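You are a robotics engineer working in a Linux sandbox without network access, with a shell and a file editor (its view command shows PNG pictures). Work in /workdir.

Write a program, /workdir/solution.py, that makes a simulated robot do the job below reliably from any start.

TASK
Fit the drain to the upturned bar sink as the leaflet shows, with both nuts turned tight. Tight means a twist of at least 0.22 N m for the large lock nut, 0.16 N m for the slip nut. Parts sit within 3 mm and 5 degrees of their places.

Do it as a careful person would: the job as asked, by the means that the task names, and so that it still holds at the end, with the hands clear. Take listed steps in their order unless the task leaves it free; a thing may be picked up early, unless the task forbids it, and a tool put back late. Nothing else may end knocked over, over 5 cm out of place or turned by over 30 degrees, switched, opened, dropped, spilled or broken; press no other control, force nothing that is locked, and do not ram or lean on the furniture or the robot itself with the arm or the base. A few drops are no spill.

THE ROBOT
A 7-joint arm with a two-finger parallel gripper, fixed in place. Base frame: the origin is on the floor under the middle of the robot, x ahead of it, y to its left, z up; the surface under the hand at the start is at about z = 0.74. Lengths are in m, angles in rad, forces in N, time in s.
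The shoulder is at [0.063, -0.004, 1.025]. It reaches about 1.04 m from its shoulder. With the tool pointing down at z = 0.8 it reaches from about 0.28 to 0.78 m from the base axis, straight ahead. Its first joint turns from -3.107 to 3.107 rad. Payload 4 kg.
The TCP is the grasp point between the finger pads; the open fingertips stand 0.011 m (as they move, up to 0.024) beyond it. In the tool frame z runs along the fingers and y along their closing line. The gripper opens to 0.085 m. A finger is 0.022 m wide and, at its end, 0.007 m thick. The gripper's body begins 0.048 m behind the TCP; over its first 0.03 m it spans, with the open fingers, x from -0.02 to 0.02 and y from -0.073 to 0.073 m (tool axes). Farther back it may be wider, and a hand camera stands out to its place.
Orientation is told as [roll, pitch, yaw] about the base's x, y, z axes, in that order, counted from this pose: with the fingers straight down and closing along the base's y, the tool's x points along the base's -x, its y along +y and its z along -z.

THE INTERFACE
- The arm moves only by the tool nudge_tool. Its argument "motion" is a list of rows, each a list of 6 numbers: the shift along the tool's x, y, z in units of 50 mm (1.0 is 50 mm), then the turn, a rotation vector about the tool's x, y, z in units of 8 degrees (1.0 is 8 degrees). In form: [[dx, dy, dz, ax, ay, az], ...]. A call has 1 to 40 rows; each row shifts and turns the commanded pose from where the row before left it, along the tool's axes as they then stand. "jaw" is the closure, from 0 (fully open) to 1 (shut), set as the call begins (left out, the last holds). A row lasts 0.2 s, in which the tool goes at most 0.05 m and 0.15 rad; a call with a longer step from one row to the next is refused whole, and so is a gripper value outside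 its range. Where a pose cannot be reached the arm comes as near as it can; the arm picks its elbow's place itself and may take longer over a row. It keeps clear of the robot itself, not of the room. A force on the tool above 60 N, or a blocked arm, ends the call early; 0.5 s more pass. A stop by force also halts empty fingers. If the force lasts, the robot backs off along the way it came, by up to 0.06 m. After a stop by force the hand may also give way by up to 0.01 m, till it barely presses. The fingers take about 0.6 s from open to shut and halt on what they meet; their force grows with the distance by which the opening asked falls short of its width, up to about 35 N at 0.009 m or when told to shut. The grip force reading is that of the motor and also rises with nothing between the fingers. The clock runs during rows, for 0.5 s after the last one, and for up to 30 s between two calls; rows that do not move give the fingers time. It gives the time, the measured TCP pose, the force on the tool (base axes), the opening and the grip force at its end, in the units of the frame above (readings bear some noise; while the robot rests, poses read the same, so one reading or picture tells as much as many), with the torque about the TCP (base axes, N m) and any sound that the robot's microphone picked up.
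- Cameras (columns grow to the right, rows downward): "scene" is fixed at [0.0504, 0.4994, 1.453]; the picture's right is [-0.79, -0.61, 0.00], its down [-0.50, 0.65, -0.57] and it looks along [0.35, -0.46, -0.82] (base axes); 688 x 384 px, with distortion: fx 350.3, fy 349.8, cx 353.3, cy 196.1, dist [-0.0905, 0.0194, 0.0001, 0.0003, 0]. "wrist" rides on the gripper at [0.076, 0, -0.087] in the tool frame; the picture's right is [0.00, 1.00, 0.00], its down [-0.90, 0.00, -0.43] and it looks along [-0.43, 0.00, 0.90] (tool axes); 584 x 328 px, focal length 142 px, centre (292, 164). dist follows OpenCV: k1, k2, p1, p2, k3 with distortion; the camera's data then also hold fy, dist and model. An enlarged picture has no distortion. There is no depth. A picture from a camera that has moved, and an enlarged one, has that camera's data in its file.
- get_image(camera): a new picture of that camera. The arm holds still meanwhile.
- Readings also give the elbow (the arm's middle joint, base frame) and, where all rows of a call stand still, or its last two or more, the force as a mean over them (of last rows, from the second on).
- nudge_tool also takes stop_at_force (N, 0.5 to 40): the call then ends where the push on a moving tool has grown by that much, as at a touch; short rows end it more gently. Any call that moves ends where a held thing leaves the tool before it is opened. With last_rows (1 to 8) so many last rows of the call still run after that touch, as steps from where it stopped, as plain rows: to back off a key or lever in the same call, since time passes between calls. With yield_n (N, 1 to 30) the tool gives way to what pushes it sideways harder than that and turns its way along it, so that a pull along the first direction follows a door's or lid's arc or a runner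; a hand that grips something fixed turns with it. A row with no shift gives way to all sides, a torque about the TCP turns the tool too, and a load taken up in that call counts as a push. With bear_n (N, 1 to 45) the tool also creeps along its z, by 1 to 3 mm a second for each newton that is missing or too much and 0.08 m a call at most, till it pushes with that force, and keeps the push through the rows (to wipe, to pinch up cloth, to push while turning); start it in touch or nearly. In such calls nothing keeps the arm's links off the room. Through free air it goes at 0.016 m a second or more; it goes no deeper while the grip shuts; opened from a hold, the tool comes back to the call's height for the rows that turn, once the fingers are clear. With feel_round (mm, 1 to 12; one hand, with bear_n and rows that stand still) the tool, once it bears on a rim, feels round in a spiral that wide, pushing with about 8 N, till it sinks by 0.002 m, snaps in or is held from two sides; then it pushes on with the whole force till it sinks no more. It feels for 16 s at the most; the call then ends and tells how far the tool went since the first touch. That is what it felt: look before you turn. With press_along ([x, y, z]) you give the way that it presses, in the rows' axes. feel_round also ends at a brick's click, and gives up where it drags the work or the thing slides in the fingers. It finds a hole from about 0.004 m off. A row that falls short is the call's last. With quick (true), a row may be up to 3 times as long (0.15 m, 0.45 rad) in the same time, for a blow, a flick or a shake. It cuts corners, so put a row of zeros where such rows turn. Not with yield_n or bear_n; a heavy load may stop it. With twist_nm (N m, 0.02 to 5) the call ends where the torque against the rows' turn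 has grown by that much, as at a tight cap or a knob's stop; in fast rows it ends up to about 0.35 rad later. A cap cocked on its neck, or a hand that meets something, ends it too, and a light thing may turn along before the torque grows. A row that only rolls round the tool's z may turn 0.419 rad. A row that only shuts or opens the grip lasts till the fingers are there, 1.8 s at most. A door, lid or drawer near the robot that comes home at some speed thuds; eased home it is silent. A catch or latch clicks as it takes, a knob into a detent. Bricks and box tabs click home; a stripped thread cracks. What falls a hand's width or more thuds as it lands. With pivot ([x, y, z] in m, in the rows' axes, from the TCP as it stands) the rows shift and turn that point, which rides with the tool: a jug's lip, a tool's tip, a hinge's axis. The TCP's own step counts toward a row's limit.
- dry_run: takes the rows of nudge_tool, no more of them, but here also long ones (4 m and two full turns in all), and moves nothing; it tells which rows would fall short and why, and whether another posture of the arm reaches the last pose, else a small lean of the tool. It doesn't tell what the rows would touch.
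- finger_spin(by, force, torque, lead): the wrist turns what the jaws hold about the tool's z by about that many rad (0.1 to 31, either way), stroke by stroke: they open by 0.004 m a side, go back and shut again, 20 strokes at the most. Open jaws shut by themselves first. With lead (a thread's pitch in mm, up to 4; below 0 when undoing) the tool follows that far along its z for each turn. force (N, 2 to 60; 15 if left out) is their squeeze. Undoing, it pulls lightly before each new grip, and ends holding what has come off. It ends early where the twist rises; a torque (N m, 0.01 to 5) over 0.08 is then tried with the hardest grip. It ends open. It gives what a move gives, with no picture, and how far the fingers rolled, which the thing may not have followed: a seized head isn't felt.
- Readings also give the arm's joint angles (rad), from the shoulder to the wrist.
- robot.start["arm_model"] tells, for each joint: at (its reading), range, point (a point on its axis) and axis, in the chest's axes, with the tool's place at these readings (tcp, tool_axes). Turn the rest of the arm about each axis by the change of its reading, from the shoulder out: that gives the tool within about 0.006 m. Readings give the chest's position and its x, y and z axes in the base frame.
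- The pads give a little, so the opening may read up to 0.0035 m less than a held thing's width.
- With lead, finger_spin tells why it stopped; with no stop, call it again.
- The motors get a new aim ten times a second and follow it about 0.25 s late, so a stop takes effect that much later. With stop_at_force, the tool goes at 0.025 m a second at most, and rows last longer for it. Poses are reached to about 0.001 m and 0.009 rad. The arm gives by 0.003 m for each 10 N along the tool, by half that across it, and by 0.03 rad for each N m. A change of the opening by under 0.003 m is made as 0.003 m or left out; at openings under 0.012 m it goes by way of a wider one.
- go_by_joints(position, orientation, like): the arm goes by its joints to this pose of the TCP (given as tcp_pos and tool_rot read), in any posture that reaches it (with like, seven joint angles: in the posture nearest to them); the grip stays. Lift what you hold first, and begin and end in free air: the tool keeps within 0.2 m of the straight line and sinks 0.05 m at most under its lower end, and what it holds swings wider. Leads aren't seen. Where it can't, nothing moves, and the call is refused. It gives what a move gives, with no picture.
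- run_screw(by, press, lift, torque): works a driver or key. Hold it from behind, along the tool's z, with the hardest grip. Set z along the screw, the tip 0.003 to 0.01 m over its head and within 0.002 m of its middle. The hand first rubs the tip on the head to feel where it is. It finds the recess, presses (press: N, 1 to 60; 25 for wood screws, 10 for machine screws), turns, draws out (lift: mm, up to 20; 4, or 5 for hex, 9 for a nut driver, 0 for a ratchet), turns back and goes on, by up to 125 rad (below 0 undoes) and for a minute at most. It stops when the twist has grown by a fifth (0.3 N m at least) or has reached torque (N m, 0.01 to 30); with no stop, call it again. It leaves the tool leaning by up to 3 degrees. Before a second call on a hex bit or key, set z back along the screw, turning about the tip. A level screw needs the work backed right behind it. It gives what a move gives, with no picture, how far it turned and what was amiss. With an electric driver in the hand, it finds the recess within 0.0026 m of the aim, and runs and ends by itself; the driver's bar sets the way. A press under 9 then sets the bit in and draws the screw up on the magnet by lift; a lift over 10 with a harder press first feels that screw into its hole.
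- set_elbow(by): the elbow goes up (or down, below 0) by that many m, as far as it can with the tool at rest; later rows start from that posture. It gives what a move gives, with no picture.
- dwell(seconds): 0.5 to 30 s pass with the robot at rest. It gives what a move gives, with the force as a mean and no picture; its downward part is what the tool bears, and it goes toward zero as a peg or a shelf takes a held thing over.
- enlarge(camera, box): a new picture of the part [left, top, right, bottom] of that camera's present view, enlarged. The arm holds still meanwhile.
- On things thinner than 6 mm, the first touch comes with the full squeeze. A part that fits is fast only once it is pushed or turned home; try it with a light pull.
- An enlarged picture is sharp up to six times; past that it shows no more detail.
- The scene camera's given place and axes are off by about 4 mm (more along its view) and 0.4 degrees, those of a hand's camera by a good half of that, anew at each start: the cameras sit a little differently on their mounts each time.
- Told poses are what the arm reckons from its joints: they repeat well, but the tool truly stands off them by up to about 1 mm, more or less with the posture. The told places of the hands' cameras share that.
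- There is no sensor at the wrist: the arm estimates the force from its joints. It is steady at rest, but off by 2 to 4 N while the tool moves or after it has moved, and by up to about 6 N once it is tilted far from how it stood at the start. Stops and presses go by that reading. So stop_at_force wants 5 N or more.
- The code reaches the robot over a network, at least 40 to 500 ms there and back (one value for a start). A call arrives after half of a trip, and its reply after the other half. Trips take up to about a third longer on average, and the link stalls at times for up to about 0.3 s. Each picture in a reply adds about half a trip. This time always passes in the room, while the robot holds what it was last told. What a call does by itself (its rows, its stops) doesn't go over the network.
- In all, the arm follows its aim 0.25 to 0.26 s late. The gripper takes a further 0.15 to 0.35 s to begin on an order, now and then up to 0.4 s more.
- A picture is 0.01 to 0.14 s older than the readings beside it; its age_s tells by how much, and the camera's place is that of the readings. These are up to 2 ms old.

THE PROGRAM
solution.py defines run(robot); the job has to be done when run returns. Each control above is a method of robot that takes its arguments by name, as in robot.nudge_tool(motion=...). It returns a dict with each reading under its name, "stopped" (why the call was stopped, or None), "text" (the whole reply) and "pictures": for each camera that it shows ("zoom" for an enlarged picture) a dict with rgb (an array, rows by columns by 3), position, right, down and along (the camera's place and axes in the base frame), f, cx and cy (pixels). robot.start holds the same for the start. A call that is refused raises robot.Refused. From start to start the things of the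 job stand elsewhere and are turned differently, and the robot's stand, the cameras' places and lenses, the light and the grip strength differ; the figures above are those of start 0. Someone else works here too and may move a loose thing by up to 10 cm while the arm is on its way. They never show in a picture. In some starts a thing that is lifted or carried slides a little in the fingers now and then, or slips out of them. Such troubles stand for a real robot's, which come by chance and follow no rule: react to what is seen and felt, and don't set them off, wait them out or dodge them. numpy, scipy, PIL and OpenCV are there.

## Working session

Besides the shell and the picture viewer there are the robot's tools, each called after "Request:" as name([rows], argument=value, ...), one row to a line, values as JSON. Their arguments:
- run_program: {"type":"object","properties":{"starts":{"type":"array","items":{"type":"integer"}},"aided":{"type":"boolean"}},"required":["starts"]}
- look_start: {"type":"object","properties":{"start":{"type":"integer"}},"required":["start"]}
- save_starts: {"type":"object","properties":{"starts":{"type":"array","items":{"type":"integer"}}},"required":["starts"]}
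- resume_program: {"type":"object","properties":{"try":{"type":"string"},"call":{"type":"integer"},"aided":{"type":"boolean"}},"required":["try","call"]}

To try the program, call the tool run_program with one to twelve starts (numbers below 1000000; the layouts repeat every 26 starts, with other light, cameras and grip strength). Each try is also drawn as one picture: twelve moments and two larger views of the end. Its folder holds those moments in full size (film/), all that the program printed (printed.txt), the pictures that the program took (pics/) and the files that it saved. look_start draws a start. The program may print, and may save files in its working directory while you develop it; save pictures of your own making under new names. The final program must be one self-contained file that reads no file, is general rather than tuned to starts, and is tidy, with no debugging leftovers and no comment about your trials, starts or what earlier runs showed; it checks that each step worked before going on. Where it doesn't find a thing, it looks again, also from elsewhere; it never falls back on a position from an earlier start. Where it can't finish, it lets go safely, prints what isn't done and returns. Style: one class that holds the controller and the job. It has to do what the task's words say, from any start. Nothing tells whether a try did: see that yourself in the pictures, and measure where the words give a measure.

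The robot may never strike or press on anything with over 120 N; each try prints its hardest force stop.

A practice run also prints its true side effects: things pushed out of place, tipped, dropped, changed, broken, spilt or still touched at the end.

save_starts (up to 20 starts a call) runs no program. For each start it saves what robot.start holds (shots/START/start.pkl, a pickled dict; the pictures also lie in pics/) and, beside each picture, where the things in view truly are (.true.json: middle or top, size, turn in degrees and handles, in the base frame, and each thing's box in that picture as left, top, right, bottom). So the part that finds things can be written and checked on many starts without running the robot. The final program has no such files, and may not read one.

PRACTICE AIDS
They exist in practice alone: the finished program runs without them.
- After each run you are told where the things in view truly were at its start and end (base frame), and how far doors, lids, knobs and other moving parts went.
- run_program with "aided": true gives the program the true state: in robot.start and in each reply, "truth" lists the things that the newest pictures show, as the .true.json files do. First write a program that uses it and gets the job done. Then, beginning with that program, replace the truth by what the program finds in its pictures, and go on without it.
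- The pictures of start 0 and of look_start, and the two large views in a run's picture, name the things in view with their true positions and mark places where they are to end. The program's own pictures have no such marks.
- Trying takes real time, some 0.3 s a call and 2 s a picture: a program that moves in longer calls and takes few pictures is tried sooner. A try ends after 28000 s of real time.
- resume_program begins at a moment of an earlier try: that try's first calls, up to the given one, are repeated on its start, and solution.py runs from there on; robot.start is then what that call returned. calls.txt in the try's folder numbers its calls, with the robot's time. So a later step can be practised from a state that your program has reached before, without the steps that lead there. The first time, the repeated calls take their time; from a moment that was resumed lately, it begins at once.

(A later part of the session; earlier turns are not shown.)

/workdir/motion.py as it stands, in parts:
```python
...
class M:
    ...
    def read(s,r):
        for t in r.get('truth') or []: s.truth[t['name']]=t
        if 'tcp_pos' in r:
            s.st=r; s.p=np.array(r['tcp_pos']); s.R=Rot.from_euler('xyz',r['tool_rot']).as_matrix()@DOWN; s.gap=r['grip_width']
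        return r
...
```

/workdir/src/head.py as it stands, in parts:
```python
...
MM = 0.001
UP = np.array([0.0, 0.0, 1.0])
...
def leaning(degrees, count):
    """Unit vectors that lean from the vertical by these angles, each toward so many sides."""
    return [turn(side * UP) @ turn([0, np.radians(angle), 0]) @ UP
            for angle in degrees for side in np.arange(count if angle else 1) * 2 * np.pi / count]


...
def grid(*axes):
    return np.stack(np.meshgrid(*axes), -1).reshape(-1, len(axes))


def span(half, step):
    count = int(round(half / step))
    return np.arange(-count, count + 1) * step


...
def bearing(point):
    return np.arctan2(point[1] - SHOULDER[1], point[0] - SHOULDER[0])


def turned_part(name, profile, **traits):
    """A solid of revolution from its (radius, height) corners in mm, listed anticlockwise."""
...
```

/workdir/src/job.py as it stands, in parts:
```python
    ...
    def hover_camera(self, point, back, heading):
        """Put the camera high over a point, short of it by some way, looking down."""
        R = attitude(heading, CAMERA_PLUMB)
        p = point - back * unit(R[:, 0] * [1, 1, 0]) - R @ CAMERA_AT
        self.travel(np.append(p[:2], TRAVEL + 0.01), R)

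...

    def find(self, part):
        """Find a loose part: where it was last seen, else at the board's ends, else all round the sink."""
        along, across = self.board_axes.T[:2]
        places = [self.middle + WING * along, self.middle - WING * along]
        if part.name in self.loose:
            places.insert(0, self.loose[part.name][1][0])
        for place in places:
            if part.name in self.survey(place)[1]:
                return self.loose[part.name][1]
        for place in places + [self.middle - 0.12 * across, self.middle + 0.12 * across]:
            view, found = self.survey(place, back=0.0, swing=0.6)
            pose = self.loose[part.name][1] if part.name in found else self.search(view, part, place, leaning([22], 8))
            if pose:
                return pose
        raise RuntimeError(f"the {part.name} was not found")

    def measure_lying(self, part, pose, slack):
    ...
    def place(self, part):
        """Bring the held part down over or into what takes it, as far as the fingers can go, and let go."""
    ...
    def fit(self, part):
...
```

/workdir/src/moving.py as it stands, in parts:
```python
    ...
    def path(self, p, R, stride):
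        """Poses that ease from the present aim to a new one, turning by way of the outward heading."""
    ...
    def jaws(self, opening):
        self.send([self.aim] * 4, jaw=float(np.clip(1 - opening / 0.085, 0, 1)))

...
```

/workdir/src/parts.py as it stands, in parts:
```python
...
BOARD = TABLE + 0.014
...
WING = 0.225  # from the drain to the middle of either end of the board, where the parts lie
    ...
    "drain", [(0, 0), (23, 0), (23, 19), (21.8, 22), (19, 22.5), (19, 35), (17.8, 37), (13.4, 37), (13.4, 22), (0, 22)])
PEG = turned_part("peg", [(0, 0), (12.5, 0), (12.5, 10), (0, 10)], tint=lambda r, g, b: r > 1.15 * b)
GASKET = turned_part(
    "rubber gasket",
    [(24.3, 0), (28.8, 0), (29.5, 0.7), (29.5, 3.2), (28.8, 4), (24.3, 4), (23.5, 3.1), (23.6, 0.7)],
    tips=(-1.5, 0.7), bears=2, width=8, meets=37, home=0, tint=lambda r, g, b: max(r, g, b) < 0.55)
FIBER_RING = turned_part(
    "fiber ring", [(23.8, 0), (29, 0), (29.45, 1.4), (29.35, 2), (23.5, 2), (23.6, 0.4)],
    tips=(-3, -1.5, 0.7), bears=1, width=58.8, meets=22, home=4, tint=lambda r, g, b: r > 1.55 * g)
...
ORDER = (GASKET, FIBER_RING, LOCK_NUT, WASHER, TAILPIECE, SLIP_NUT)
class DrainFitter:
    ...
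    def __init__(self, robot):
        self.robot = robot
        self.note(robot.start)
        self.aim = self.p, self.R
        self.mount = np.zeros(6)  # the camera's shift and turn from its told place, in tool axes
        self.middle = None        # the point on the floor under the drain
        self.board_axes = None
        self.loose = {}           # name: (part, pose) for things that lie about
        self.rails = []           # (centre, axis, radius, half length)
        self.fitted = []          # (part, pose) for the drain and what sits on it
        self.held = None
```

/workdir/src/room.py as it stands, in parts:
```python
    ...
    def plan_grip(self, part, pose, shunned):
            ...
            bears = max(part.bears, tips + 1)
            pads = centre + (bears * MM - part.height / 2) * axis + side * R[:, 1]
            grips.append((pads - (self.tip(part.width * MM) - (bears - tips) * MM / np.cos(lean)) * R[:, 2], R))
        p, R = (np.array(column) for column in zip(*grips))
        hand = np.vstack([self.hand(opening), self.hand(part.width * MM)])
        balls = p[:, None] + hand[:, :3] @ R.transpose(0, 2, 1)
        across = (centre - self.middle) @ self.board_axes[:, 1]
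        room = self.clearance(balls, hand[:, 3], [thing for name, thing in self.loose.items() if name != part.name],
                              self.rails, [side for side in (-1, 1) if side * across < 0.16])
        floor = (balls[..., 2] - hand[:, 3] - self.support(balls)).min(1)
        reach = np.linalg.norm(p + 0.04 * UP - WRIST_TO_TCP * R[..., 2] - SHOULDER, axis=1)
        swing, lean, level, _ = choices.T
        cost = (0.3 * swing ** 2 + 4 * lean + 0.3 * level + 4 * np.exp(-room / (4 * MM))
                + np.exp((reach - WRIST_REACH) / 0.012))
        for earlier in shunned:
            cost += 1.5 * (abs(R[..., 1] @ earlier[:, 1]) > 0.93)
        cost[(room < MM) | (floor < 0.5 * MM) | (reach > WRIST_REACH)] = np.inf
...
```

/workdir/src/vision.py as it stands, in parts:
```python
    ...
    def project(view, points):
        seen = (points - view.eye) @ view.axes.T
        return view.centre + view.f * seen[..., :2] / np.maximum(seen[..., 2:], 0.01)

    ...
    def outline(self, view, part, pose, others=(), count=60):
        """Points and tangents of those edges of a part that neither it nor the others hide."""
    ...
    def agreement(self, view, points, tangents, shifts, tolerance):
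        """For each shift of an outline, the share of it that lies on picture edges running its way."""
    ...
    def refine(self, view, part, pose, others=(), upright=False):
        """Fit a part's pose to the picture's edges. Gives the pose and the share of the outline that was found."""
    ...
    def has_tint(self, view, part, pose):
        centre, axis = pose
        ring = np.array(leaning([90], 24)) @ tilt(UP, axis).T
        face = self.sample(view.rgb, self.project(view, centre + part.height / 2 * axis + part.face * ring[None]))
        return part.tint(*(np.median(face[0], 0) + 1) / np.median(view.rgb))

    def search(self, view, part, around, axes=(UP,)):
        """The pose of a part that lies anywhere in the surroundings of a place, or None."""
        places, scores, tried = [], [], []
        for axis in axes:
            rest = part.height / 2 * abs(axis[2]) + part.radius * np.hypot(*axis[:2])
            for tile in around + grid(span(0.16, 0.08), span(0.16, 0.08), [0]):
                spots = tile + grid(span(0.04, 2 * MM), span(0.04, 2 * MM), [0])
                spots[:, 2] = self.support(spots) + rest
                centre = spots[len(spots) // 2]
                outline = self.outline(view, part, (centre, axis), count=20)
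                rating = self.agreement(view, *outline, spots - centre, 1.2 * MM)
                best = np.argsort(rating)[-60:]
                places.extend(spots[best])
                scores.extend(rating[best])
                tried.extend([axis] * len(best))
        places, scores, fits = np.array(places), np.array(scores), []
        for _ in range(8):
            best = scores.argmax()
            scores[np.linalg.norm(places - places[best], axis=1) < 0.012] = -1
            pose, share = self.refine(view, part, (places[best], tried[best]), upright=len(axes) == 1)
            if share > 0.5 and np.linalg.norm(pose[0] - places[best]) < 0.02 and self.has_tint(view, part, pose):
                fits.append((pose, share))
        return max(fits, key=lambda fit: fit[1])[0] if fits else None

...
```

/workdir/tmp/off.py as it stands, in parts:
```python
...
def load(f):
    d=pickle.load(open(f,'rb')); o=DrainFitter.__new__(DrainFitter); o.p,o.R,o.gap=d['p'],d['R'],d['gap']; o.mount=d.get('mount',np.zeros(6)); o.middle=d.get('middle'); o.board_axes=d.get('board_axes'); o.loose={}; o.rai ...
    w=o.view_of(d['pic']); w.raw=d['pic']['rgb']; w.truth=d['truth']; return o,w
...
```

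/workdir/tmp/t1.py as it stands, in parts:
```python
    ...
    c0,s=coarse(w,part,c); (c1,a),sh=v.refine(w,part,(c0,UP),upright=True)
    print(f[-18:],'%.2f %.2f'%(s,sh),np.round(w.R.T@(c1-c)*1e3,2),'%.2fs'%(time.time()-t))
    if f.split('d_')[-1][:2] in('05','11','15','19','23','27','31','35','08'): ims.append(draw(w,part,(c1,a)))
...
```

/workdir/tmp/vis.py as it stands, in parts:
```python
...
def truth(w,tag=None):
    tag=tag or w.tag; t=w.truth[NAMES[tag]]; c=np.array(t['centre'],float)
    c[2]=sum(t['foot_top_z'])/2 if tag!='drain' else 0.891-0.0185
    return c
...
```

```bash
            self.jaws(self.gap + 0.012)
        self.rise()

    def inspect(self, part, heights):
        """How a part sits on the drain: its pose and its foot's height above home, or None if it isn't there."""
        home = self.middle + (SINK + part.home * MM + part.height / 2) * UP
        top = max(home[2] + part.height / 2, *(pose[0][2] + thing.height / 2 for thing, pose in self.fitted))
        for swing in (0.0, 0.8):
            self.move(self.middle + (top + 0.035) * UP, attitude(bearing(self.middle) + swing))
            view = self.look(home + 0.008 * UP, max(part.radius, part.height / 2) + 0.014)
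            for height, axes in heights:
                pose = self.locate(view, part, home + height * MM * UP, axes, 0.005, self.fitted)
                if pose:
                    return pose, (pose[0][2] - home[2]) / MM
        return None

    def push_down(self, part, pose):
        """Push a ring that hangs on the drain down to its seat with both fingertips."""
        toward = bearing(self.middle)
        high_side = np.arctan2(-pose[1][1], -pose[1][0])
        R = attitude(toward + wrap(2 * (high_side + np.pi / 2 - toward)) / 2)
        self.jaws(0.049)
        seat = self.middle + (SINK + part.home * MM + part.height + self.tip(0.049)) * UP
        self.move(seat + 0.055 * UP, R)
        self.steer(seat + 0.036 * UP, R, np.zeros(3), 0.008, 2)
        self.feel(self.aim[0] - 0.036 * UP, 15)
        self.move(seat + 0.055 * UP)

    def swing_nut(self, part, centre, swings, drop=0.0, **options):
        """Swing the hand about a nut's axis through headings counted from the outward one."""
        poses = [self.nut_pose(part, centre - fall * UP, swing)
                 for swing, fall in zip(swings, np.linspace(0, drop, len(swings)))]
        return self.send(poses, **options)

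    def nut_pose(self, part, centre, swing):
        """The tool pose that grips a nut on the drain; by the pipe, the hand has to lean to keep its palm clear."""
        lean, pads = (0.61, [1, 0, 13]) if part is SLIP_NUT else (0.0, [0, 0, 16.5])
        R = attitude(bearing(self.middle) + swing, lean)
        return centre - R @ pads * MM, R

    def tighten(self, part, pose):
        """Run a nut down its thread stroke by stroke, then turn it in small steps until it is tight."""
        centre, opening = pose[0], (part.width + 12) * MM
        home = SINK + part.home * MM + part.height / 2
        self.jaws(opening)
        p, R = self.nut_pose(part, centre, 1.5)
        self.travel(p - 0.07 * R[:, 2], R, self.p[2])
        if self.feel(p, 12):
            raise RuntimeError(f"the hand cannot get round the {part.name}")
        for stroke in range(14):
            self.jaws((part.width - 5) * MM)
            stopped = self.swing_nut(part, centre, np.linspace(1.5, -1.5, 40), 3 / (2 * np.pi) * PITCH, twist_nm=0.4)
            swing = wrap(np.arctan2(self.R[0, 1], -self.R[1, 1]) - bearing(self.middle))
            centre = centre - (1.5 - swing) / (2 * np.pi) * PITCH * UP
            if stopped:
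                for step in range(12):
                    swing -= 0.02
                    self.swing_nut(part, centre, [swing] * 2)
            self.jaws(opening)
            if stopped:
                break
            self.swing_nut(part, centre, np.linspace(swing, 1.5, 28))
        self.move(self.aim[0] - 0.07 * self.aim[1][:, 2])
        self.rise(self.aim[0][2] + 0.02)

    def seat(self, part):
        """See that a part is on the drain, and bring it home if it isn't yet."""
        heights = [(0, [UP])]
        if part in (GASKET, FIBER_RING):
            heights += [(rise, leaning([0, 12, 24], 12)) for rise in (16, 8, 24)]
        if part in (LOCK_NUT, SLIP_NUT):
            heights = [(3, [UP]), (10, [UP])]
        tight = part not in (LOCK_NUT, SLIP_NUT)
        for _ in range(5):
            seen = self.inspect(part, heights)
            if seen is None:
                return False
            pose, above = seen
            if tight and above < 1.5 and slant(pose[1]) < 4:
                self.fitted.append((part, pose))
                del self.loose[part.name]
                return True
            if part in (GASKET, FIBER_RING):
                self.push_down(part, pose)
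            elif part in (LOCK_NUT, SLIP_NUT):
                self.tighten(part, pose)
                tight = True
        return False

    def fit(self, part):
        shunned, trouble = [], None
        for _ in range(5):
            try:
                self.take_posture(bearing(self.middle))
                self.pick(part, shunned)
                self.place(part)
                if self.seat(part):
                    return
                raise RuntimeError(f"the {part.name} is not in its place")
            except RuntimeError as error:
                trouble = error
                print(f"Trying again: {error}.")
                self.put_back()
        raise trouble

    def work(self):
        try:
            self.find_sink()
            for side in (-1, 1):
                self.survey(self.middle + side * WING * self.board_axes[:, 0])
            for part in ORDER:
                self.fit(part)
            print("The drain is fitted and both nuts are tight.")
        except (RuntimeError, self.robot.Refused) as error:
            print(f"Stopped: {error}. Not done:", ", ".join(part.name for part in ORDER[max(len(self.fitted) - 1, 0):]))
        self.put_back()


def run(robot):
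    DrainFitter(robot).work()
E
cat > src/dev.py <<'E'


import pickle, time, os
F = lambda a, n=1: np.round(np.array(a, float), n).tolist()
class Log(DrainFitter):
    count = 0
    truth = {}
    t = 0
    def say(self, *a):
        with open('log.txt', 'a') as f: print('%3d %5.0f' % (self.calls, self.t), *a, file=f)
    def __init__(self, robot):
        outer = self; self.calls = 0
        class Proxy:
            start = robot.start; Refused = robot.Refused
            def __getattr__(s, name):
                def call(**k):
                    r = getattr(robot, name)(**k); outer.calls += 1
                    for t in r.get('truth') or []: outer.truth[t['name']] = t
                    outer.t = r.get('time', outer.t); outer.last = r
                    for line in r['text'].split('\n'):
                        if any(w in line for w in ('sound', 'heard', 'out of reach', 'crack', 'thud', 'click')): outer.say('  TEXT', line[:160])
                    if r.get('stopped'): outer.say('  STOP', r['stopped'][:110], F(r.get('tcp_pos', 0), 4), F(r.get('force', 0)), F(r.get('moment', 0), 2), r.get('grip_width'))
                    return r
                return call
        super().__init__(Proxy())
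    def view_of(self, picture):
        view = super().view_of(picture); view.n = self.calls
        pickle.dump(dict(pic=picture, p=self.p, R=self.R, gap=self.gap, mount=self.mount, middle=self.middle, board_axes=self.board_axes, truth=dict(self.truth)), open('v_%03d.pkl' % view.n, 'wb'))
        return view
    def refine(self, *a, **k):
        r = super().refine(*a, **k); self.shares.append(r[1]); self.poses.append(r[0]); return r
    shares = []; poses = []
    def locate(self, view, part, centre, axes, slack, others=(), **k):
        self.shares = []; self.poses = []
        r = super().locate(view, part, centre, axes, slack, others, **k); b = self.poses[int(np.argmax(self.shares))]
        self.say('  loc', part.name, 'OK ' if r else 'BAD', '%.2f' % max(self.shares), F(b[0] * 1e3), 'd', F((b[0] - centre) * 1e3), 'slant %.1f' % slant(b[1]))
        with open('fits.pkl', 'ab') as f: pickle.dump(dict(n=view.n, part=part.name, centre=centre, axes=axes, slack=slack, others=[(o.name, q) for o, q in others], k=k, pose=b, share=max(self.shares), ok=bool(r)), f)
        return r
    def survey(self, *a, **k):
        view, found = super().survey(*a, **k)
        self.say('survey', {n[:5]: F(self.loose[n][1][0] * 1e3, 0) for n in found}); return view, found
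    def calibrate(self, c):
        super().calibrate(c); self.say('mount', F(self.mount * 1e3), 'drain', F(self.fitted[0][1][0] * 1e3), 'board %.1f' % np.degrees(np.arctan2(*self.board_axes[1::-1, 0])))
    def plan_grip(self, part, pose, shunned):
        g = super().plan_grip(part, pose, shunned)
        self.say('grip', part.name, F(g.p * 1e3), 'swing %.1f lean %.0f' % (wrap(np.arctan2(g.R[0, 1], -g.R[1, 1]) - bearing(pose[0])), np.degrees(g.lean))); return g
    def steer(self, p, R, point, *a):
        super().steer(p, R, point, *a); self.say('  steer err', F((self.p + self.R @ point - p - R @ point) * 1e3, 2), 'F', F(self.force))
    def feel(self, p, force):
        r = super().feel(p, force)
        if force != 10: self.say('  feel', r, 'off', F((self.p - p) * 1e3, 2), 'F', F(self.force))
        return r
    def measure_held(self, *a):
        r = super().measure_held(*a); self.say('  held', F(self.held.centre * 1e3), F(np.degrees(self.held.axis[:2])), 'gap %.1f moved %.1f' % (self.gap * 1e3, r * 1e3)); return r
    def swing_nut(self, part, centre, swings, *a, **k):
        r = super().swing_nut(part, centre, swings, *a, **k)
        self.say('  swing %.3f -> %.3f at %.3f' % (swings[0], swings[-1], wrap(np.arctan2(self.R[0, 1], -self.R[1, 1]) - bearing(self.middle))), 'z %.1f' % (centre[2] * 1e3), 'Mz %.2f' % self.moment[2], 'F', F(self.force), 'gap %.1f' % (self.gap * 1e3)); return r
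    def jaws(self, w):
        super().jaws(w); self.say('  jaws %.0f -> %.1f Mz %.2f' % (w * 1e3, self.gap * 1e3, self.moment[2]))
    def fit(self, part):
        self.say('=====', part.name); super().fit(part)
    def put_back(self):
        self.say('PUT BACK'); super().put_back()
def run(robot):
    Log(robot).work()
E
cat > build.sh <<'E'
cd /workdir; cat src/head.py src/parts.py src/moving.py src/vision.py src/room.py src/job.py > core.py
if [ "$1" = dev ]; then cat core.py src/dev.py > solution.py; else cp core.py solution.py; fi
python3 -m py_compile solution.py
E
chmod +x build.sh; ./build.sh dev
cat > tmp/off.py <<'E'
import sys,pickle,glob,time; sys.path.insert(0,'/workdir')
from core import *
import core
PARTS={p.name:p for p in (DRAIN,PEG,*ORDER)}
TN={'rubber gasket':'rubber gasket','fiber ring':'fiber ring','lock nut':'large lock nut','collared washer':'collared washer','tailpiece':'flanged tailpiece','slip nut':'slip nut'}
def load(f):
    d=pickle.load(open(f,'rb')); o=DrainFitter.__new__(DrainFitter); o.p,o.R,o.gap=d['p'],d['R'],d['gap']; o.mount=d.get('mount',np.zeros(6)); o.middle=d.get('middle'); o.board_axes=d.get('board_axes'); o.loose={}; o.rails=[]
    w=o.view_of(d['pic']); w.raw=d['pic']['rgb']; w.truth=d['truth']; return o,w
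def fits(run):
    out=[]
    with open(run+'/fits.pkl','rb') as f:
        while True:
            try: out.append(pickle.load(f))
            except EOFError: return out
def draw(o,w,things,text='',k=1.5):
    im=cv2.resize(np.ascontiguousarray(w.raw[:,:,::-1]),None,fx=k,fy=k,interpolation=cv2.INTER_CUBIC)
    for part,pose,others in things:
        P,T=o.outline(w,part,pose,others,40); P=P[o.in_sight(w,P)]
        for u in o.project(w,P): cv2.circle(im,tuple(np.round((u*k+(k-1)/2)*8).astype(int).tolist()),7,(255,0,255),-1,cv2.LINE_AA,3)
    cv2.putText(im,text,(int(k*125),18),0,0.55,(0,255,255),2); return im
def sheet(out,ims,cols,crop=True):
    ims=[i[:,int(i.shape[1]*.2):int(i.shape[1]*.8)] for i in ims] if crop else list(ims)
    while len(ims)%cols: ims.append(np.zeros_like(ims[0]))
    cv2.imwrite(out,np.vstack([np.hstack(ims[i:i+cols]) for i in range(0,len(ims),cols)]))
E
cat > tmp/t3.py <<'E'
from off import *
for r in sorted(glob.glob('../runs/019_start*')):
    o,w=load(r+'/d_01_lookout.pkl'); t=time.time(); o.middle,o.board_axes=o.find_board(w)
    print(r,np.round(o.middle,3),np.round(o.board_axes[:,0],3),w.truth['upturned bar sink']['centre'],'%.1fs'%(time.time()-t)); m,ax=o.middle,o.board_axes
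    for f in ('03','04'):
        o,w=load(r+'/d_%s_wing.pkl'%f); o.middle,o.board_axes=m,ax; t=time.time()
        for part in (PEG,*ORDER):
            pose=o.search(w,part,w.eye*[1,1,0])
            if pose: print('  ',part.name,np.round(pose[0],3),w.truth[TN[part.name]]['centre'] if part is not PEG else '','%.2f'%o.refine(w,part,pose,upright=True)[1])
        print('  %.1fs'%(time.time()-t))
E
cd tmp; python3 t3.py
```

```text
../runs/019_start37 [ 0.607 -0.152  0.   ] [ 0.001 -1.     0.   ] [0.605, -0.15, 0.822] 8.5s
   rubber gasket [0.517 0.063 0.759] [0.515, 0.065, 0.764] 0.79
   fiber ring [0.607 0.063 0.761] [0.605, 0.065, 0.763] 0.81
   lock nut [0.697 0.063 0.759] [0.695, 0.065, 0.76] 0.79
  3.0s
   peg [ 0.69  -0.411  0.77 ]  0.57
   collared washer [ 0.692 -0.409  0.758] [0.691, -0.405, 0.761] 0.64
   tailpiece [ 0.695 -0.326  0.788] [0.694, -0.323, 0.791] 0.78
   slip nut [ 0.592 -0.412  0.754] [0.591, -0.408, 0.761] 0.86
  3.0s
../runs/019_start45 [ 0.603 -0.048  0.   ] [0.001 1.    0.   ] [0.605, -0.05, 0.822] 8.2s
   rubber gasket [0.512 0.165 0.763] [0.515, 0.165, 0.764] 0.75
   fiber ring [0.602 0.165 0.763] [0.605, 0.165, 0.763] 0.81
   lock nut [0.725 0.167 0.759] [0.728, 0.167, 0.76] 0.78
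  3.1s
   peg [ 0.645 -0.327  0.756]  0.56
   collared washer [ 0.646 -0.328  0.759] [0.648, -0.329, 0.761] 0.65
   tailpiece [ 0.626 -0.244  0.79 ] [0.628, -0.245, 0.791] 0.73
   slip nut [ 0.517 -0.335  0.759] [0.52, -0.336, 0.761] 0.76
  3.0s
../runs/019_start51 [0.605 0.048 0.   ] [ 0.001 -1.     0.   ] [0.605, 0.05, 0.822] 8.3s
   rubber gasket [0.515 0.264 0.762] [0.515, 0.265, 0.764] 0.72
   fiber ring [0.605 0.264 0.762] [0.605, 0.265, 0.763] 0.82
   lock nut [0.708 0.236 0.761] [0.708, 0.237, 0.76] 0.79
   slip nut [0.605 0.264 0.756] [0.59, -0.187, 0.761] 0.57
  3.1s
   lock nut [ 0.59  -0.189  0.757] [0.708, 0.237, 0.76] 0.54
   collared washer [ 0.519 -0.115  0.76 ] [0.519, -0.114, 0.761] 0.71
   tailpiece [ 0.663 -0.119  0.788] [0.663, -0.118, 0.791] 0.81
   slip nut [ 0.59  -0.189  0.758] [0.59, -0.187, 0.761] 0.90
  3.1s
```

```bash
cd /workdir/tmp && cat > t4.py <<'E'
from off import *
ims=[]
for r in sorted(glob.glob('../runs/019_start*')):
    o,w=load(r+'/d_04_wing.pkl'); S=np.array(w.truth['upturned bar sink']['centre']); c=np.array([S[0]+.09,S[1]-.215,.759])
    for rad,h in ((12.5,10),(12,10),(13,8),(13,4),(12.5,6)):
        P=turned_part('p',[(0,0),(rad,0),(rad,h),(0,h)]); sh=grid(span(.008,.001),span(.008,.001),[0]); c[2]=.754+h/2000
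        s=o.agreement(w,*o.outline(w,P,(c,UP),count=20),sh,.0012); pose,share=o.refine(w,P,(c+sh[s.argmax()],UP),upright=True)
        print(r,rad,h,'%.2f %.2f'%(s.max(),share),np.round((pose[0]-c)*1e3,1))
    u=o.project(w,c).astype(int); ims.append(cv2.resize(w.raw[u[1]-30:u[1]+30,u[0]-30:u[0]+30,::-1],None,fx=5,fy=5,interpolation=cv2.INTER_CUBIC))
cv2.imwrite('s1.png',np.hstack(ims))
E
python3 t4.py
```

```text
../runs/019_start37 12.5 10 0.66 0.60 [ 1.3 -2.6 -1.4]
../runs/019_start37 12 10 0.74 0.75 [  8.   -4.5 -26.7]
../runs/019_start37 13 8 0.61 0.59 [ 4.2 -2.3 -8.7]
../runs/019_start37 13 4 0.66 0.61 [  3.6  -3.9 -11.8]
../runs/019_start37 12.5 6 0.71 0.60 [  7.2  -5.1 -22.1]
../runs/019_start45 12.5 10 0.64 0.75 [ 10.6   1.7 -42.7]
../runs/019_start45 12 10 0.75 0.76 [  5.7   1.6 -27.5]
../runs/019_start45 13 8 0.59 0.58 [  1.7   1.7 -17.5]
../runs/019_start45 13 4 0.68 0.68 [  1.2   1.6 -12. ]
../runs/019_start45 12.5 6 0.73 0.58 [  3.2   0.7 -17.7]
../runs/019_start51 12.5 10 0.62 0.56 [-1.5 -2.  -4.8]
../runs/019_start51 12 10 0.71 0.77 [  8.1  -1.3 -29.1]
../runs/019_start51 13 8 0.57 0.58 [  4.3  -1.8 -20.2]
../runs/019_start51 13 4 0.66 0.68 [  4.3  -1.7 -16. ]
../runs/019_start51 12.5 6 0.72 0.63 [ 1.1 -2.  -7.7]
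```

View /workdir/tmp/s1.png

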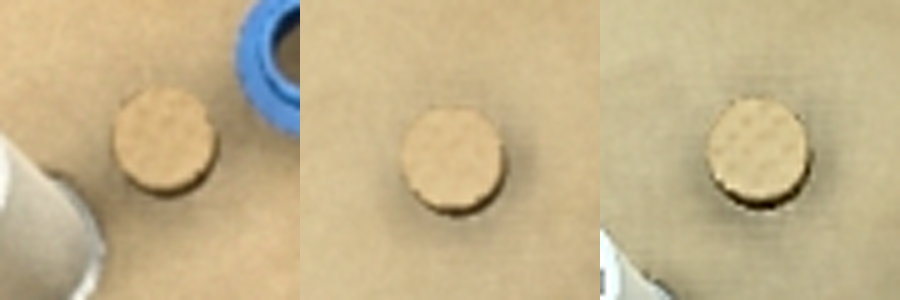

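```bash
cd /workdir && python3 - <<'E'
import re
def sub(f,a,b):
    s=open(f).read(); assert s.count(a)==1,(f,a,s.count(a)); open(f,'w').write(s.replace(a,b))
open('/workdir/tmp/ed.py','w').write('''def sub(f,a,b):
    f='/workdir/src/'+f+'.py'; s=open(f).read(); assert s.count(a)==1,(f,a,s.count(a)); open(f,'w').write(s.replace(a,b))
def method(f,name,new):
    import re
    f='/workdir/src/'+f+'.py'; s=open(f).read(); m=re.search(r'(    @staticmethod\\n)?    def %s\\(.*?\\n\\n(?=    def |    @|    #|\\n|\\Z)'%name,s,re.S); assert m,name
    open(f,'w').write(s[:m.start()]+(new.strip('\\n')+'\\n\\n' if new else '')+s[m.end():])
''')
import sys; sys.path.insert(0,'tmp')
from ed import *
sub('parts','''PEG = turned_part("peg", [(0, 0), (12.5, 0), (12.5, 10), (0, 10)], tint=lambda r, g, b: r > 1.15 * b)\n''','')
sub('parts','self.rails = []           # (centre, axis, radius, half length)','self.fixtures = []        # rails and peg on the board: (centre, axis, radius, half length)')
sub('room','self.rails,','self.fixtures,')
sub('vision','"""The pose of a part that lies anywhere in the surroundings of a place, or None."""','"""Likely poses of a part that lies anywhere in the surroundings of a place, as (share found, pose)."""')
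sub('vision','''            if share > 0.5 and np.linalg.norm(pose[0] - places[best]) < 0.02 and self.has_tint(view, part, pose):
                fits.append((pose, share))
        return max(fits, key=lambda fit: fit[1])[0] if fits else None''','''            if share > 0.55 and np.linalg.norm(pose[0] - places[best]) < 0.02 and self.has_tint(view, part, pose):
                fits.append((share, pose))
        return fits''')
method('job','survey','''
    def survey(self, place, back=0.05, swing=0.0, tipped=None):
        """Look down on a place and note the loose parts there; one of them may also be sought tipped over."""
        self.jaws(0.085)
        self.hover_camera(place, back, bearing(place) + swing)
        view, found = self.look(np.append(place[:2], BOARD), 0.19), {}
        fits = [(share, part, pose) for part in ORDER[len(self.fitted) - 1:]
                for share, pose in self.search(view, part, place)]
        if tipped:
            fits += [(share, tipped, pose) for share, pose in self.search(view, tipped, place, leaning([22], 8))]
        for _, part, pose in sorted(fits, key=lambda fit: -fit[0]):
            if part.name not in found and all(np.linalg.norm((pose[0] - centre)[:2]) > 0.02
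                                              for _, (centre, _) in found.values()):
                found[part.name] = part, pose
        for ring in (GASKET, FIBER_RING):
            if ring.name in found and ring.name not in self.loose:
                self.note_fixtures(ring, found[ring.name][1][0])
        self.loose.update(found)
        return found

    def note_fixtures(self, ring, centre):
        """Each ring lies on two rails, and a peg stands across the drain from the gasket's."""
        along, across = self.board_axes.T[:2]
        foot = np.append(centre[:2], BOARD + 4 * MM)
        self.fixtures += [(foot + side * across, along, 4 * MM, 0.037) for side in (-0.018, 0.018)]
        if ring is GASKET:
            self.fixtures.append((np.append(2 * self.middle[:2] - centre[:2], BOARD), UP, 0.013, 0.01))
''')
method('job','find','''
    def find(self, part):
        """Find a loose part: where it was last seen, else at the board's ends, else all round the sink."""
        along, across = self.board_axes.T[:2]
        places = [self.middle + WING * along, self.middle - WING * along]
        if part.name in self.loose:
            last = self.loose[part.name][1][0]
            places.sort(key=lambda place: np.linalg.norm(place - last))
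            places.insert(0, last)
        looks = [(places[0], 0.05, 0.0, None), *((place, 0.02, 0.5, part) for place in places),
                 *((place, 0.05, -0.5, part) for place in [*places, self.middle - 0.1 * across, self.middle + 0.1 * across])]
        for look in looks:
            if part.name in self.survey(*look):
                return self.loose[part.name][1]
        raise RuntimeError(f"the {part.name} was not found")
''')
sub('dev','view, found = super().survey','found = super().survey'); sub('dev','return view, found','return found')
E
sed -i 's/(DRAIN,PEG,\*ORDER)/(DRAIN,*ORDER)/; s/o.rails=/o.fixtures=/' tmp/off.py; ./build.sh dev
```

```text
(no output)
```

Request:
run_program(starts=[22], aided=true)

```text
start 22: the program ran to its end; ended at 854 s after 387 calls; force stops 0; side effects: none; picture: runs/020_start22/film.png
truly, at the start (base frame, m): rubber gasket middle [0.515, 0.015, 0.764], turned -90.0 degrees; fiber ring middle [0.605, 0.015, 0.763], turned -90.0 degrees; collared washer middle [0.511, -0.482, 0.761], turned 100.0 degrees; flanged tailpiece middle [0.732, -0.399, 0.791], turned 75.0 degrees; large lock nut middle [0.695, 0.015, 0.76], turned -90.0 degrees; slip nut middle [0.601, -0.455, 0.761], turned 26.0 degrees; upturned bar sink middle [0.605, -0.2, 0.822], turned -90.0 degrees
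truly, at the end (base frame, m): rubber gasket middle [0.605, -0.2, 0.856], turned -109.0 degrees; fiber ring middle [0.606, -0.199, 0.859], turned -21.0 degrees; flanged tailpiece middle [0.605, -0.2, 0.93], turned 85.0 degrees; large lock nut middle [0.606, -0.2, 0.866], turned -133.0 degrees; slip nut middle [0.606, -0.2, 0.89], turned 48.0 degrees; upturned bar sink middle [0.606, -0.2, 0.822], turned -90.0 degrees; sink drain board middle [0.605, -0.2, 0.752], turned -90.0 degrees; leaflet middle [0.877, -0.136, 0.873], turned -92.0 degrees
The drain is fitted and both nuts are tight.
```

```bash
cd /workdir; r=$(ls -d runs/* | tail -1); grep -v swing.*at $r/log.txt | cut -c1-170 | head -150
```

```text
  1     1   jaws 85 -> 85.2 Mz 0.00
  6    22   loc drain OK  0.75 [607.2, -200.5, 872.8] d [-4.4, -7.9, 0.3] slant 0.0
  8    25   loc drain OK  0.72 [607.3, -200.2, 872.3] d [0.1, 0.3, -0.2] slant 0.0
 10    30   loc drain OK  0.74 [606.3, -201.2, 872.0] d [-0.8, -0.7, -0.5] slant 0.0
 12    34   loc drain OK  0.73 [606.8, -200.7, 871.8] d [-0.4, -0.2, -0.7] slant 0.0
 14    39   loc drain OK  0.74 [606.2, -199.7, 871.8] d [-1.0, 0.8, -0.7] slant 0.0
 14    39 mount [-0.6, -0.2, -0.5, -2.5, -0.9, -0.8] drain [606.1, -200.5, 872.5] board -90.0
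 15    41   jaws 85 -> 85.2 Mz -0.04
 18    47 survey {'fiber': [607.0, 16.0, 763.0], 'lock ': [696.0, 16.0, 761.0], 'rubbe': [516.0, 16.0, 762.0]}
 19    51   jaws 85 -> 85.2 Mz 0.08
 21    55 survey {'slip ': [603.0, -457.0, 756.0], 'tailp': [734.0, -400.0, 791.0], 'colla': [513.0, -483.0, 760.0]}
 21    55 ===== rubber gasket
 25    65   jaws 85 -> 85.2 Mz -0.07
 27    67 survey {'fiber': [608.0, 16.0, 762.0], 'rubbe': [517.0, 16.0, 763.0]}
 27    67 grip rubber gasket [516.4, 41.5, 786.2] swing 0.0 lean 0
 28    73   jaws 22 -> 22.4 Mz -0.02
 31    77   loc rubber gasket OK  0.75 [516.2, 13.9, 764.1] d [-1.1, -2.4, 0.8] slant 0.3
 31    77 grip rubber gasket [516.9, -11.3, 786.9] swing 0.0 lean 0
 36    85   steer err [-0.01, -0.02, -0.26] F [-0.8, 1.4, 2.7]
 37    85   loc rubber gasket OK  0.69 [516.0, 13.6, 764.0] d [-0.1, -0.3, 0.1] slant 0.2
 38    87   jaws -1 -> 8.0 Mz -0.01
 40    88   loc rubber gasket OK  0.65 [516.6, 13.3, 784.7] d [0.3, -0.1, 0.1] slant 0.5
 40    88   held [0.1, -24.9, 22.3] [0.1, 0.4] gap 8.0 moved 0.3
 43    95   loc rubber gasket OK  0.71 [571.7, -150.3, 913.0] d [-0.2, 1.0, -0.0] slant 0.1
 43    95   held [-0.4, -25.8, 22.3] [0.2, 0.4] gap 8.0 moved 1.0
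 45    97   loc drain OK  0.81 [605.9, -200.8, 872.5] d [-0.2, -0.3, -0.0] slant 0.0
 47    99   loc rubber gasket OK  0.68 [606.4, -201.9, 905.0] d [0.2, -0.5, -0.3] slant 0.1
 47    99   held [0.0, -25.3, 22.7] [0.1, 0.4] gap 8.0 moved 0.7
 52   105   steer err [0.52, 0.67, -0.53] F [0.3, 2.0, 2.1]
 53   106   feel False off [0.32, -0.46, 0.56] F [0.4, 2.0, 2.1]
 54   108   jaws 22 -> 21.6 Mz -0.05
 57   110   loc rubber gasket OK  0.58 [606.3, -200.5, 869.8] d [0.2, -0.0, 13.8] slant 15.5
 58   112   jaws 49 -> 49.6 Mz 0.04
 62   119   steer err [-0.23, 0.02, 0.22] F [2.4, 2.1, 2.4]
 63   123   STOP stopped in row 17: the force on the tool changed by as much as was asked; the commanded pose now lies on the r [0.6066, -0.2004, 0.9001] [1.3, 2.8, 3.6] 
 63   123   feel True off [0.91, -0.42, 20.71] F [1.3, 2.8, 3.6]
 66   128   loc rubber gasket OK  0.52 [605.7, -200.8, 867.8] d [-0.4, -0.3, 11.8] slant 10.4
 67   129   jaws 49 -> 49.6 Mz 0.07
 71   137   steer err [-0.43, -0.68, 0.22] F [0.8, 2.2, 0.1]
 72   141   STOP stopped in row 17: the force on the tool changed by as much as was asked; the commanded pose now lies on the r [0.6066, -0.2008, 0.9] [2.6, 1.3, 3.1] [-0
 72   141   feel True off [-0.21, -0.19, 20.89] F [2.6, 1.3, 3.1]
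 75   147   loc rubber gasket OK  0.49 [605.4, -200.8, 865.0] d [-0.7, -0.2, 9.0] slant 5.3
 76   149   jaws 49 -> 49.6 Mz 0.06
 80   157   steer err [0.27, 0.32, -0.18] F [-0.7, 2.5, 0.9]
 81   162   feel False off [-0.8, 0.53, -0.03] F [-0.4, 3.3, -0.1]
 84   168   loc rubber gasket OK  0.53 [605.2, -200.7, 855.9] d [-0.9, -0.2, -0.1] slant 2.5
 84   168 ===== fiber ring
 88   178   jaws 85 -> 85.2 Mz 0.00
 90   180 survey {'fiber': [607.0, 16.0, 762.0], 'lock ': [696.0, 16.0, 761.0]}
 90   180 grip fiber ring [606.7, 16.0, 777.4] swing 1.5 lean 0
 91   185   jaws 73 -> 73.2 Mz -0.08
 94   193   loc fiber ring OK  0.81 [605.9, 14.6, 762.5] d [-0.8, -1.4, 0.6] slant 0.3
 94   193 grip fiber ring [605.9, 14.6, 778.1] swing -1.6 lean 0
 99   207   steer err [-0.46, -0.03, -0.65] F [0.4, 1.9, 1.1]
100   207   loc fiber ring OK  0.80 [606.4, 13.8, 763.1] d [0.5, -0.8, 0.6] slant 0.2
101   210   jaws 56 -> 58.8 Mz -0.02
103   211   loc fiber ring OK  0.81 [605.9, 14.0, 783.6] d [0.3, -0.3, -0.6] slant 0.3
103   211   held [1.2, -0.3, 14.9] [0.1, -0.3] gap 58.8 moved 0.7
106   218   loc fiber ring OK  0.79 [570.6, -150.6, 911.7] d [0.0, -0.0, 0.1] slant 0.3
106   218   held [1.2, -0.3, 14.7] [0.1, -0.4] gap 58.8 moved 0.1
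108   220   loc drain OK  0.82 [606.4, -200.9, 872.8] d [0.2, -0.4, 0.3] slant 0.0
110   222   loc fiber ring OK  0.78 [605.8, -201.4, 904.1] d [-0.4, -0.3, -0.2] slant 0.4
110   222   held [1.0, 0.2, 15.0] [0.1, -0.4] gap 58.8 moved 0.6
115   228   steer err [0.01, 0.34, 0.19] F [1.4, -1.1, 1.9]
116   230   feel False off [-0.53, -0.26, 0.08] F [-0.2, 0.6, 2.2]
117   232   jaws 73 -> 72.8 Mz 0.04
120   234   loc fiber ring OK  0.77 [607.3, -200.9, 859.9] d [1.1, -0.4, 0.9] slant 0.8
120   234 ===== lock nut
124   244   jaws 85 -> 84.8 Mz -0.06
126   247 survey {'lock ': [696.0, 15.0, 760.0]}
126   247 grip lock nut [696.4, 15.4, 776.0] swing 0.3 lean 0
127   251   jaws 71 -> 70.8 Mz -0.12
130   256   loc lock nut OK  0.84 [696.0, 14.3, 759.7] d [-0.4, -1.1, -0.5] slant 0.4
130   256 grip lock nut [695.9, 14.3, 775.3] swing 0.3 lean 0
135   264   steer err [-0.58, -0.17, 0.16] F [2.4, 2.3, 3.1]
136   264   loc lock nut OK  0.87 [696.3, 13.8, 760.0] d [0.4, -0.4, 0.4] slant 0.4
137   266   jaws 48 -> 56.8 Mz 0.00
139   267   loc lock nut OK  0.86 [696.2, 13.5, 780.2] d [-0.4, -0.8, 0.2] slant 0.4
139   267   held [-0.0, 0.7, 15.5] [-0.1, 0.2] gap 56.8 moved 0.9
142   274   loc lock nut OK  0.84 [571.9, -150.9, 917.2] d [0.4, 0.3, -0.0] slant 0.2
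142   274   held [0.3, 0.3, 15.5] [-0.2, 0.2] gap 56.8 moved 0.5
144   276   loc drain OK  0.86 [606.1, -201.0, 872.5] d [-0.0, -0.5, 0.0] slant 0.0
146   278   loc lock nut OK  0.84 [606.4, -201.6, 909.0] d [0.1, -0.0, -0.1] slant 0.2
146   278   held [0.4, 0.2, 15.6] [-0.2, 0.2] gap 56.8 moved 0.1
151   284   steer err [0.06, -0.18, 0.11] F [1.0, 1.4, 0.5]
152   287   feel False off [-0.18, -0.73, 4.47] F [-0.5, 3.0, 7.0]
153   290   jaws 71 -> 70.8 Mz 0.03
156   292   loc lock nut OK  0.83 [605.5, -200.5, 871.1] d [-0.6, 0.0, 2.4] slant 0.5
157   293   jaws 69 -> 70.8 Mz -0.01
160   309   feel False off [0.09, -0.82, 0.37] F [0.1, 0.3, 1.9]
161   310   jaws 52 -> 56.0 Mz 0.02
163   322   jaws 69 -> 69.6 Mz 0.06
165   330   jaws 52 -> 57.6 Mz -0.07
167   342   jaws 69 -> 68.8 Mz -0.12
169   350   jaws 52 -> 58.0 Mz 0.00
171   361   jaws 69 -> 69.2 Mz 0.08
173   369   jaws 52 -> 57.2 Mz 0.06
175   382   jaws 69 -> 69.6 Mz -0.02
177   390   jaws 52 -> 56.4 Mz 0.11
179   400   jaws 69 -> 69.6 Mz 0.09
181   408   jaws 52 -> 57.6 Mz 0.13
183   419   jaws 69 -> 68.8 Mz 0.13
185   427   jaws 52 -> 52.4 Mz -0.04
187   441   jaws 69 -> 68.8 Mz -0.03
189   449   jaws 52 -> 56.4 Mz -0.20
190   451   STOP stopped in row 4: the torque grew by the amount asked; the commanded pose is now the measured one [0.6051, -0.2014, 0.8876] [2.7, 3.1, 2.8] [-0.33, 0.1, 
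203   465   jaws 69 -> 69.2 Mz 0.08
207   472   loc lock nut OK  0.74 [606.5, -200.6, 865.3] d [0.3, -0.1, -3.4] slant 0.4
207   472 ===== collared washer
211   481   jaws 85 -> 85.2 Mz -0.01
213   484 survey {'slip ': [604.0, -456.0, 758.0], 'colla': [513.0, -483.0, 758.0]}
213   484 grip collared washer [513.5, -483.0, 778.7] swing 0.0 lean 0
214   488   jaws 51 -> 51.2 Mz -0.05
217   493   loc collared washer OK  0.85 [511.7, -482.8, 761.2] d [-1.7, 0.2, 3.4] slant 0.3
217   493 grip collared washer [511.7, -482.8, 780.5] swing 0.0 lean 0
222   500   steer err [0.21, 0.4, -0.46] F [2.7, 0.4, 2.6]
223   500   loc collared washer OK  0.84 [511.6, -483.2, 761.1] d [-0.1, -0.4, -0.0] slant 0.3
224   503   jaws 28 -> 36.8 Mz 0.00
226   504   loc collared washer OK  0.82 [511.2, -482.9, 781.7] d [-0.2, 0.2, -0.4] slant 0.7
226   504   held [-0.1, -0.0, 19.4] [-0.0, 0.9] gap 36.8 moved 0.5
229   513   loc collared washer OK  0.83 [571.1, -150.9, 918.6] d [0.1, -0.3, -0.1] slant 0.2
229   513   held [0.1, 0.3, 19.5] [-0.0, 0.9] gap 36.8 moved 0.3
231   515   loc drain OK  0.82 [606.7, -201.0, 872.7] d [0.6, -0.4, 0.2] slant 0.0
233   517   loc collared washer OK  0.80 [606.0, -201.5, 910.5] d [-0.1, -0.2, 0.2] slant 0.3
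233   517   held [0.1, 0.4, 19.3] [-0.1, 1.1] gap 36.8 moved 0.2
238   523   steer err [-0.31, 0.39, 0.48] F [2.0, 1.6, 3.9]
239   525   feel False off [-0.5, -0.34, -0.0] F [0.4, 0.5, 1.1]
240   526   jaws 51 -> 50.8 Mz 0.16
243   529   loc collared washer OK  0.83 [606.7, -200.5, 892.4] d [0.5, -0.0, 0.4] slant 0.4
243   529 ===== tailpiece
247   538   jaws 85 -> 85.2 Mz 0.00
249   542 survey {'slip ': [603.0, -456.0, 761.0], 'tailp': [734.0, -400.0, 790.0]}
249   542 grip tailpiece [732.2, -398.7, 814.7] swing 0.0 lean 15
250   545   jaws 45 -> 45.2 Mz -0.19
253   549   loc tailpiece OK  0.82 [733.0, -399.6, 791.5] d [-1.0, 0.1, 1.8] slant 0.4
253   549 grip tailpiece [731.2, -398.7, 816.6] swing 0.0 lean 15
258   560   steer err [-0.23, 0.09, -0.52] F [-0.1, 2.9, 2.1]
259   560   loc tailpiece OK  0.74 [732.5, -399.6, 791.4] d [-0.4, 0.1, -0.3] slant 0.4
260   562   jaws 22 -> 30.8 Mz -0.02
262   563   loc tailpiece OK  0.71 [732.8, -400.0, 812.5] d [0.1, -0.3, -0.0] slant 0.3
262   563   held [-4.4, 0.2, 24.1] [14.8, -0.0] gap 30.8 moved 0.4
265   572   loc tailpiece OK  0.64 [571.4, -150.2, 956.9] d [0.3, -0.1, -0.2] slant 0.1
265   572   held [-4.1, 0.2, 24.3] [15.0, 0.0] gap 30.8 moved 0.3
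267   573   loc collared washer OK  0.89 [607.0, -200.7, 892.5] d [0.3, -0.2, 0.1] slant 0.0
269   575   loc tailpiece OK  0.70 [606.7, -200.4, 949.3] d [-0.3, 0.3, 0.4] slant 0.2
269   575   held [-4.4, -0.0, 23.9] [14.8, 0.0] gap 30.8 moved 0.5
274   581   steer err [-0.11, 0.22, 0.27] F [0.2, 0.8, 2.8]
275   583   feel False off [0.16, 0.2, 1.3] F [-0.5, 2.0, 2.9]
276   585   jaws 45 -> 44.8 Mz 0.08
279   588   loc tailpiece OK  0.78 [607.8, -200.4, 931.0] d [1.7, 0.1, 0.5] slant 0.5
```

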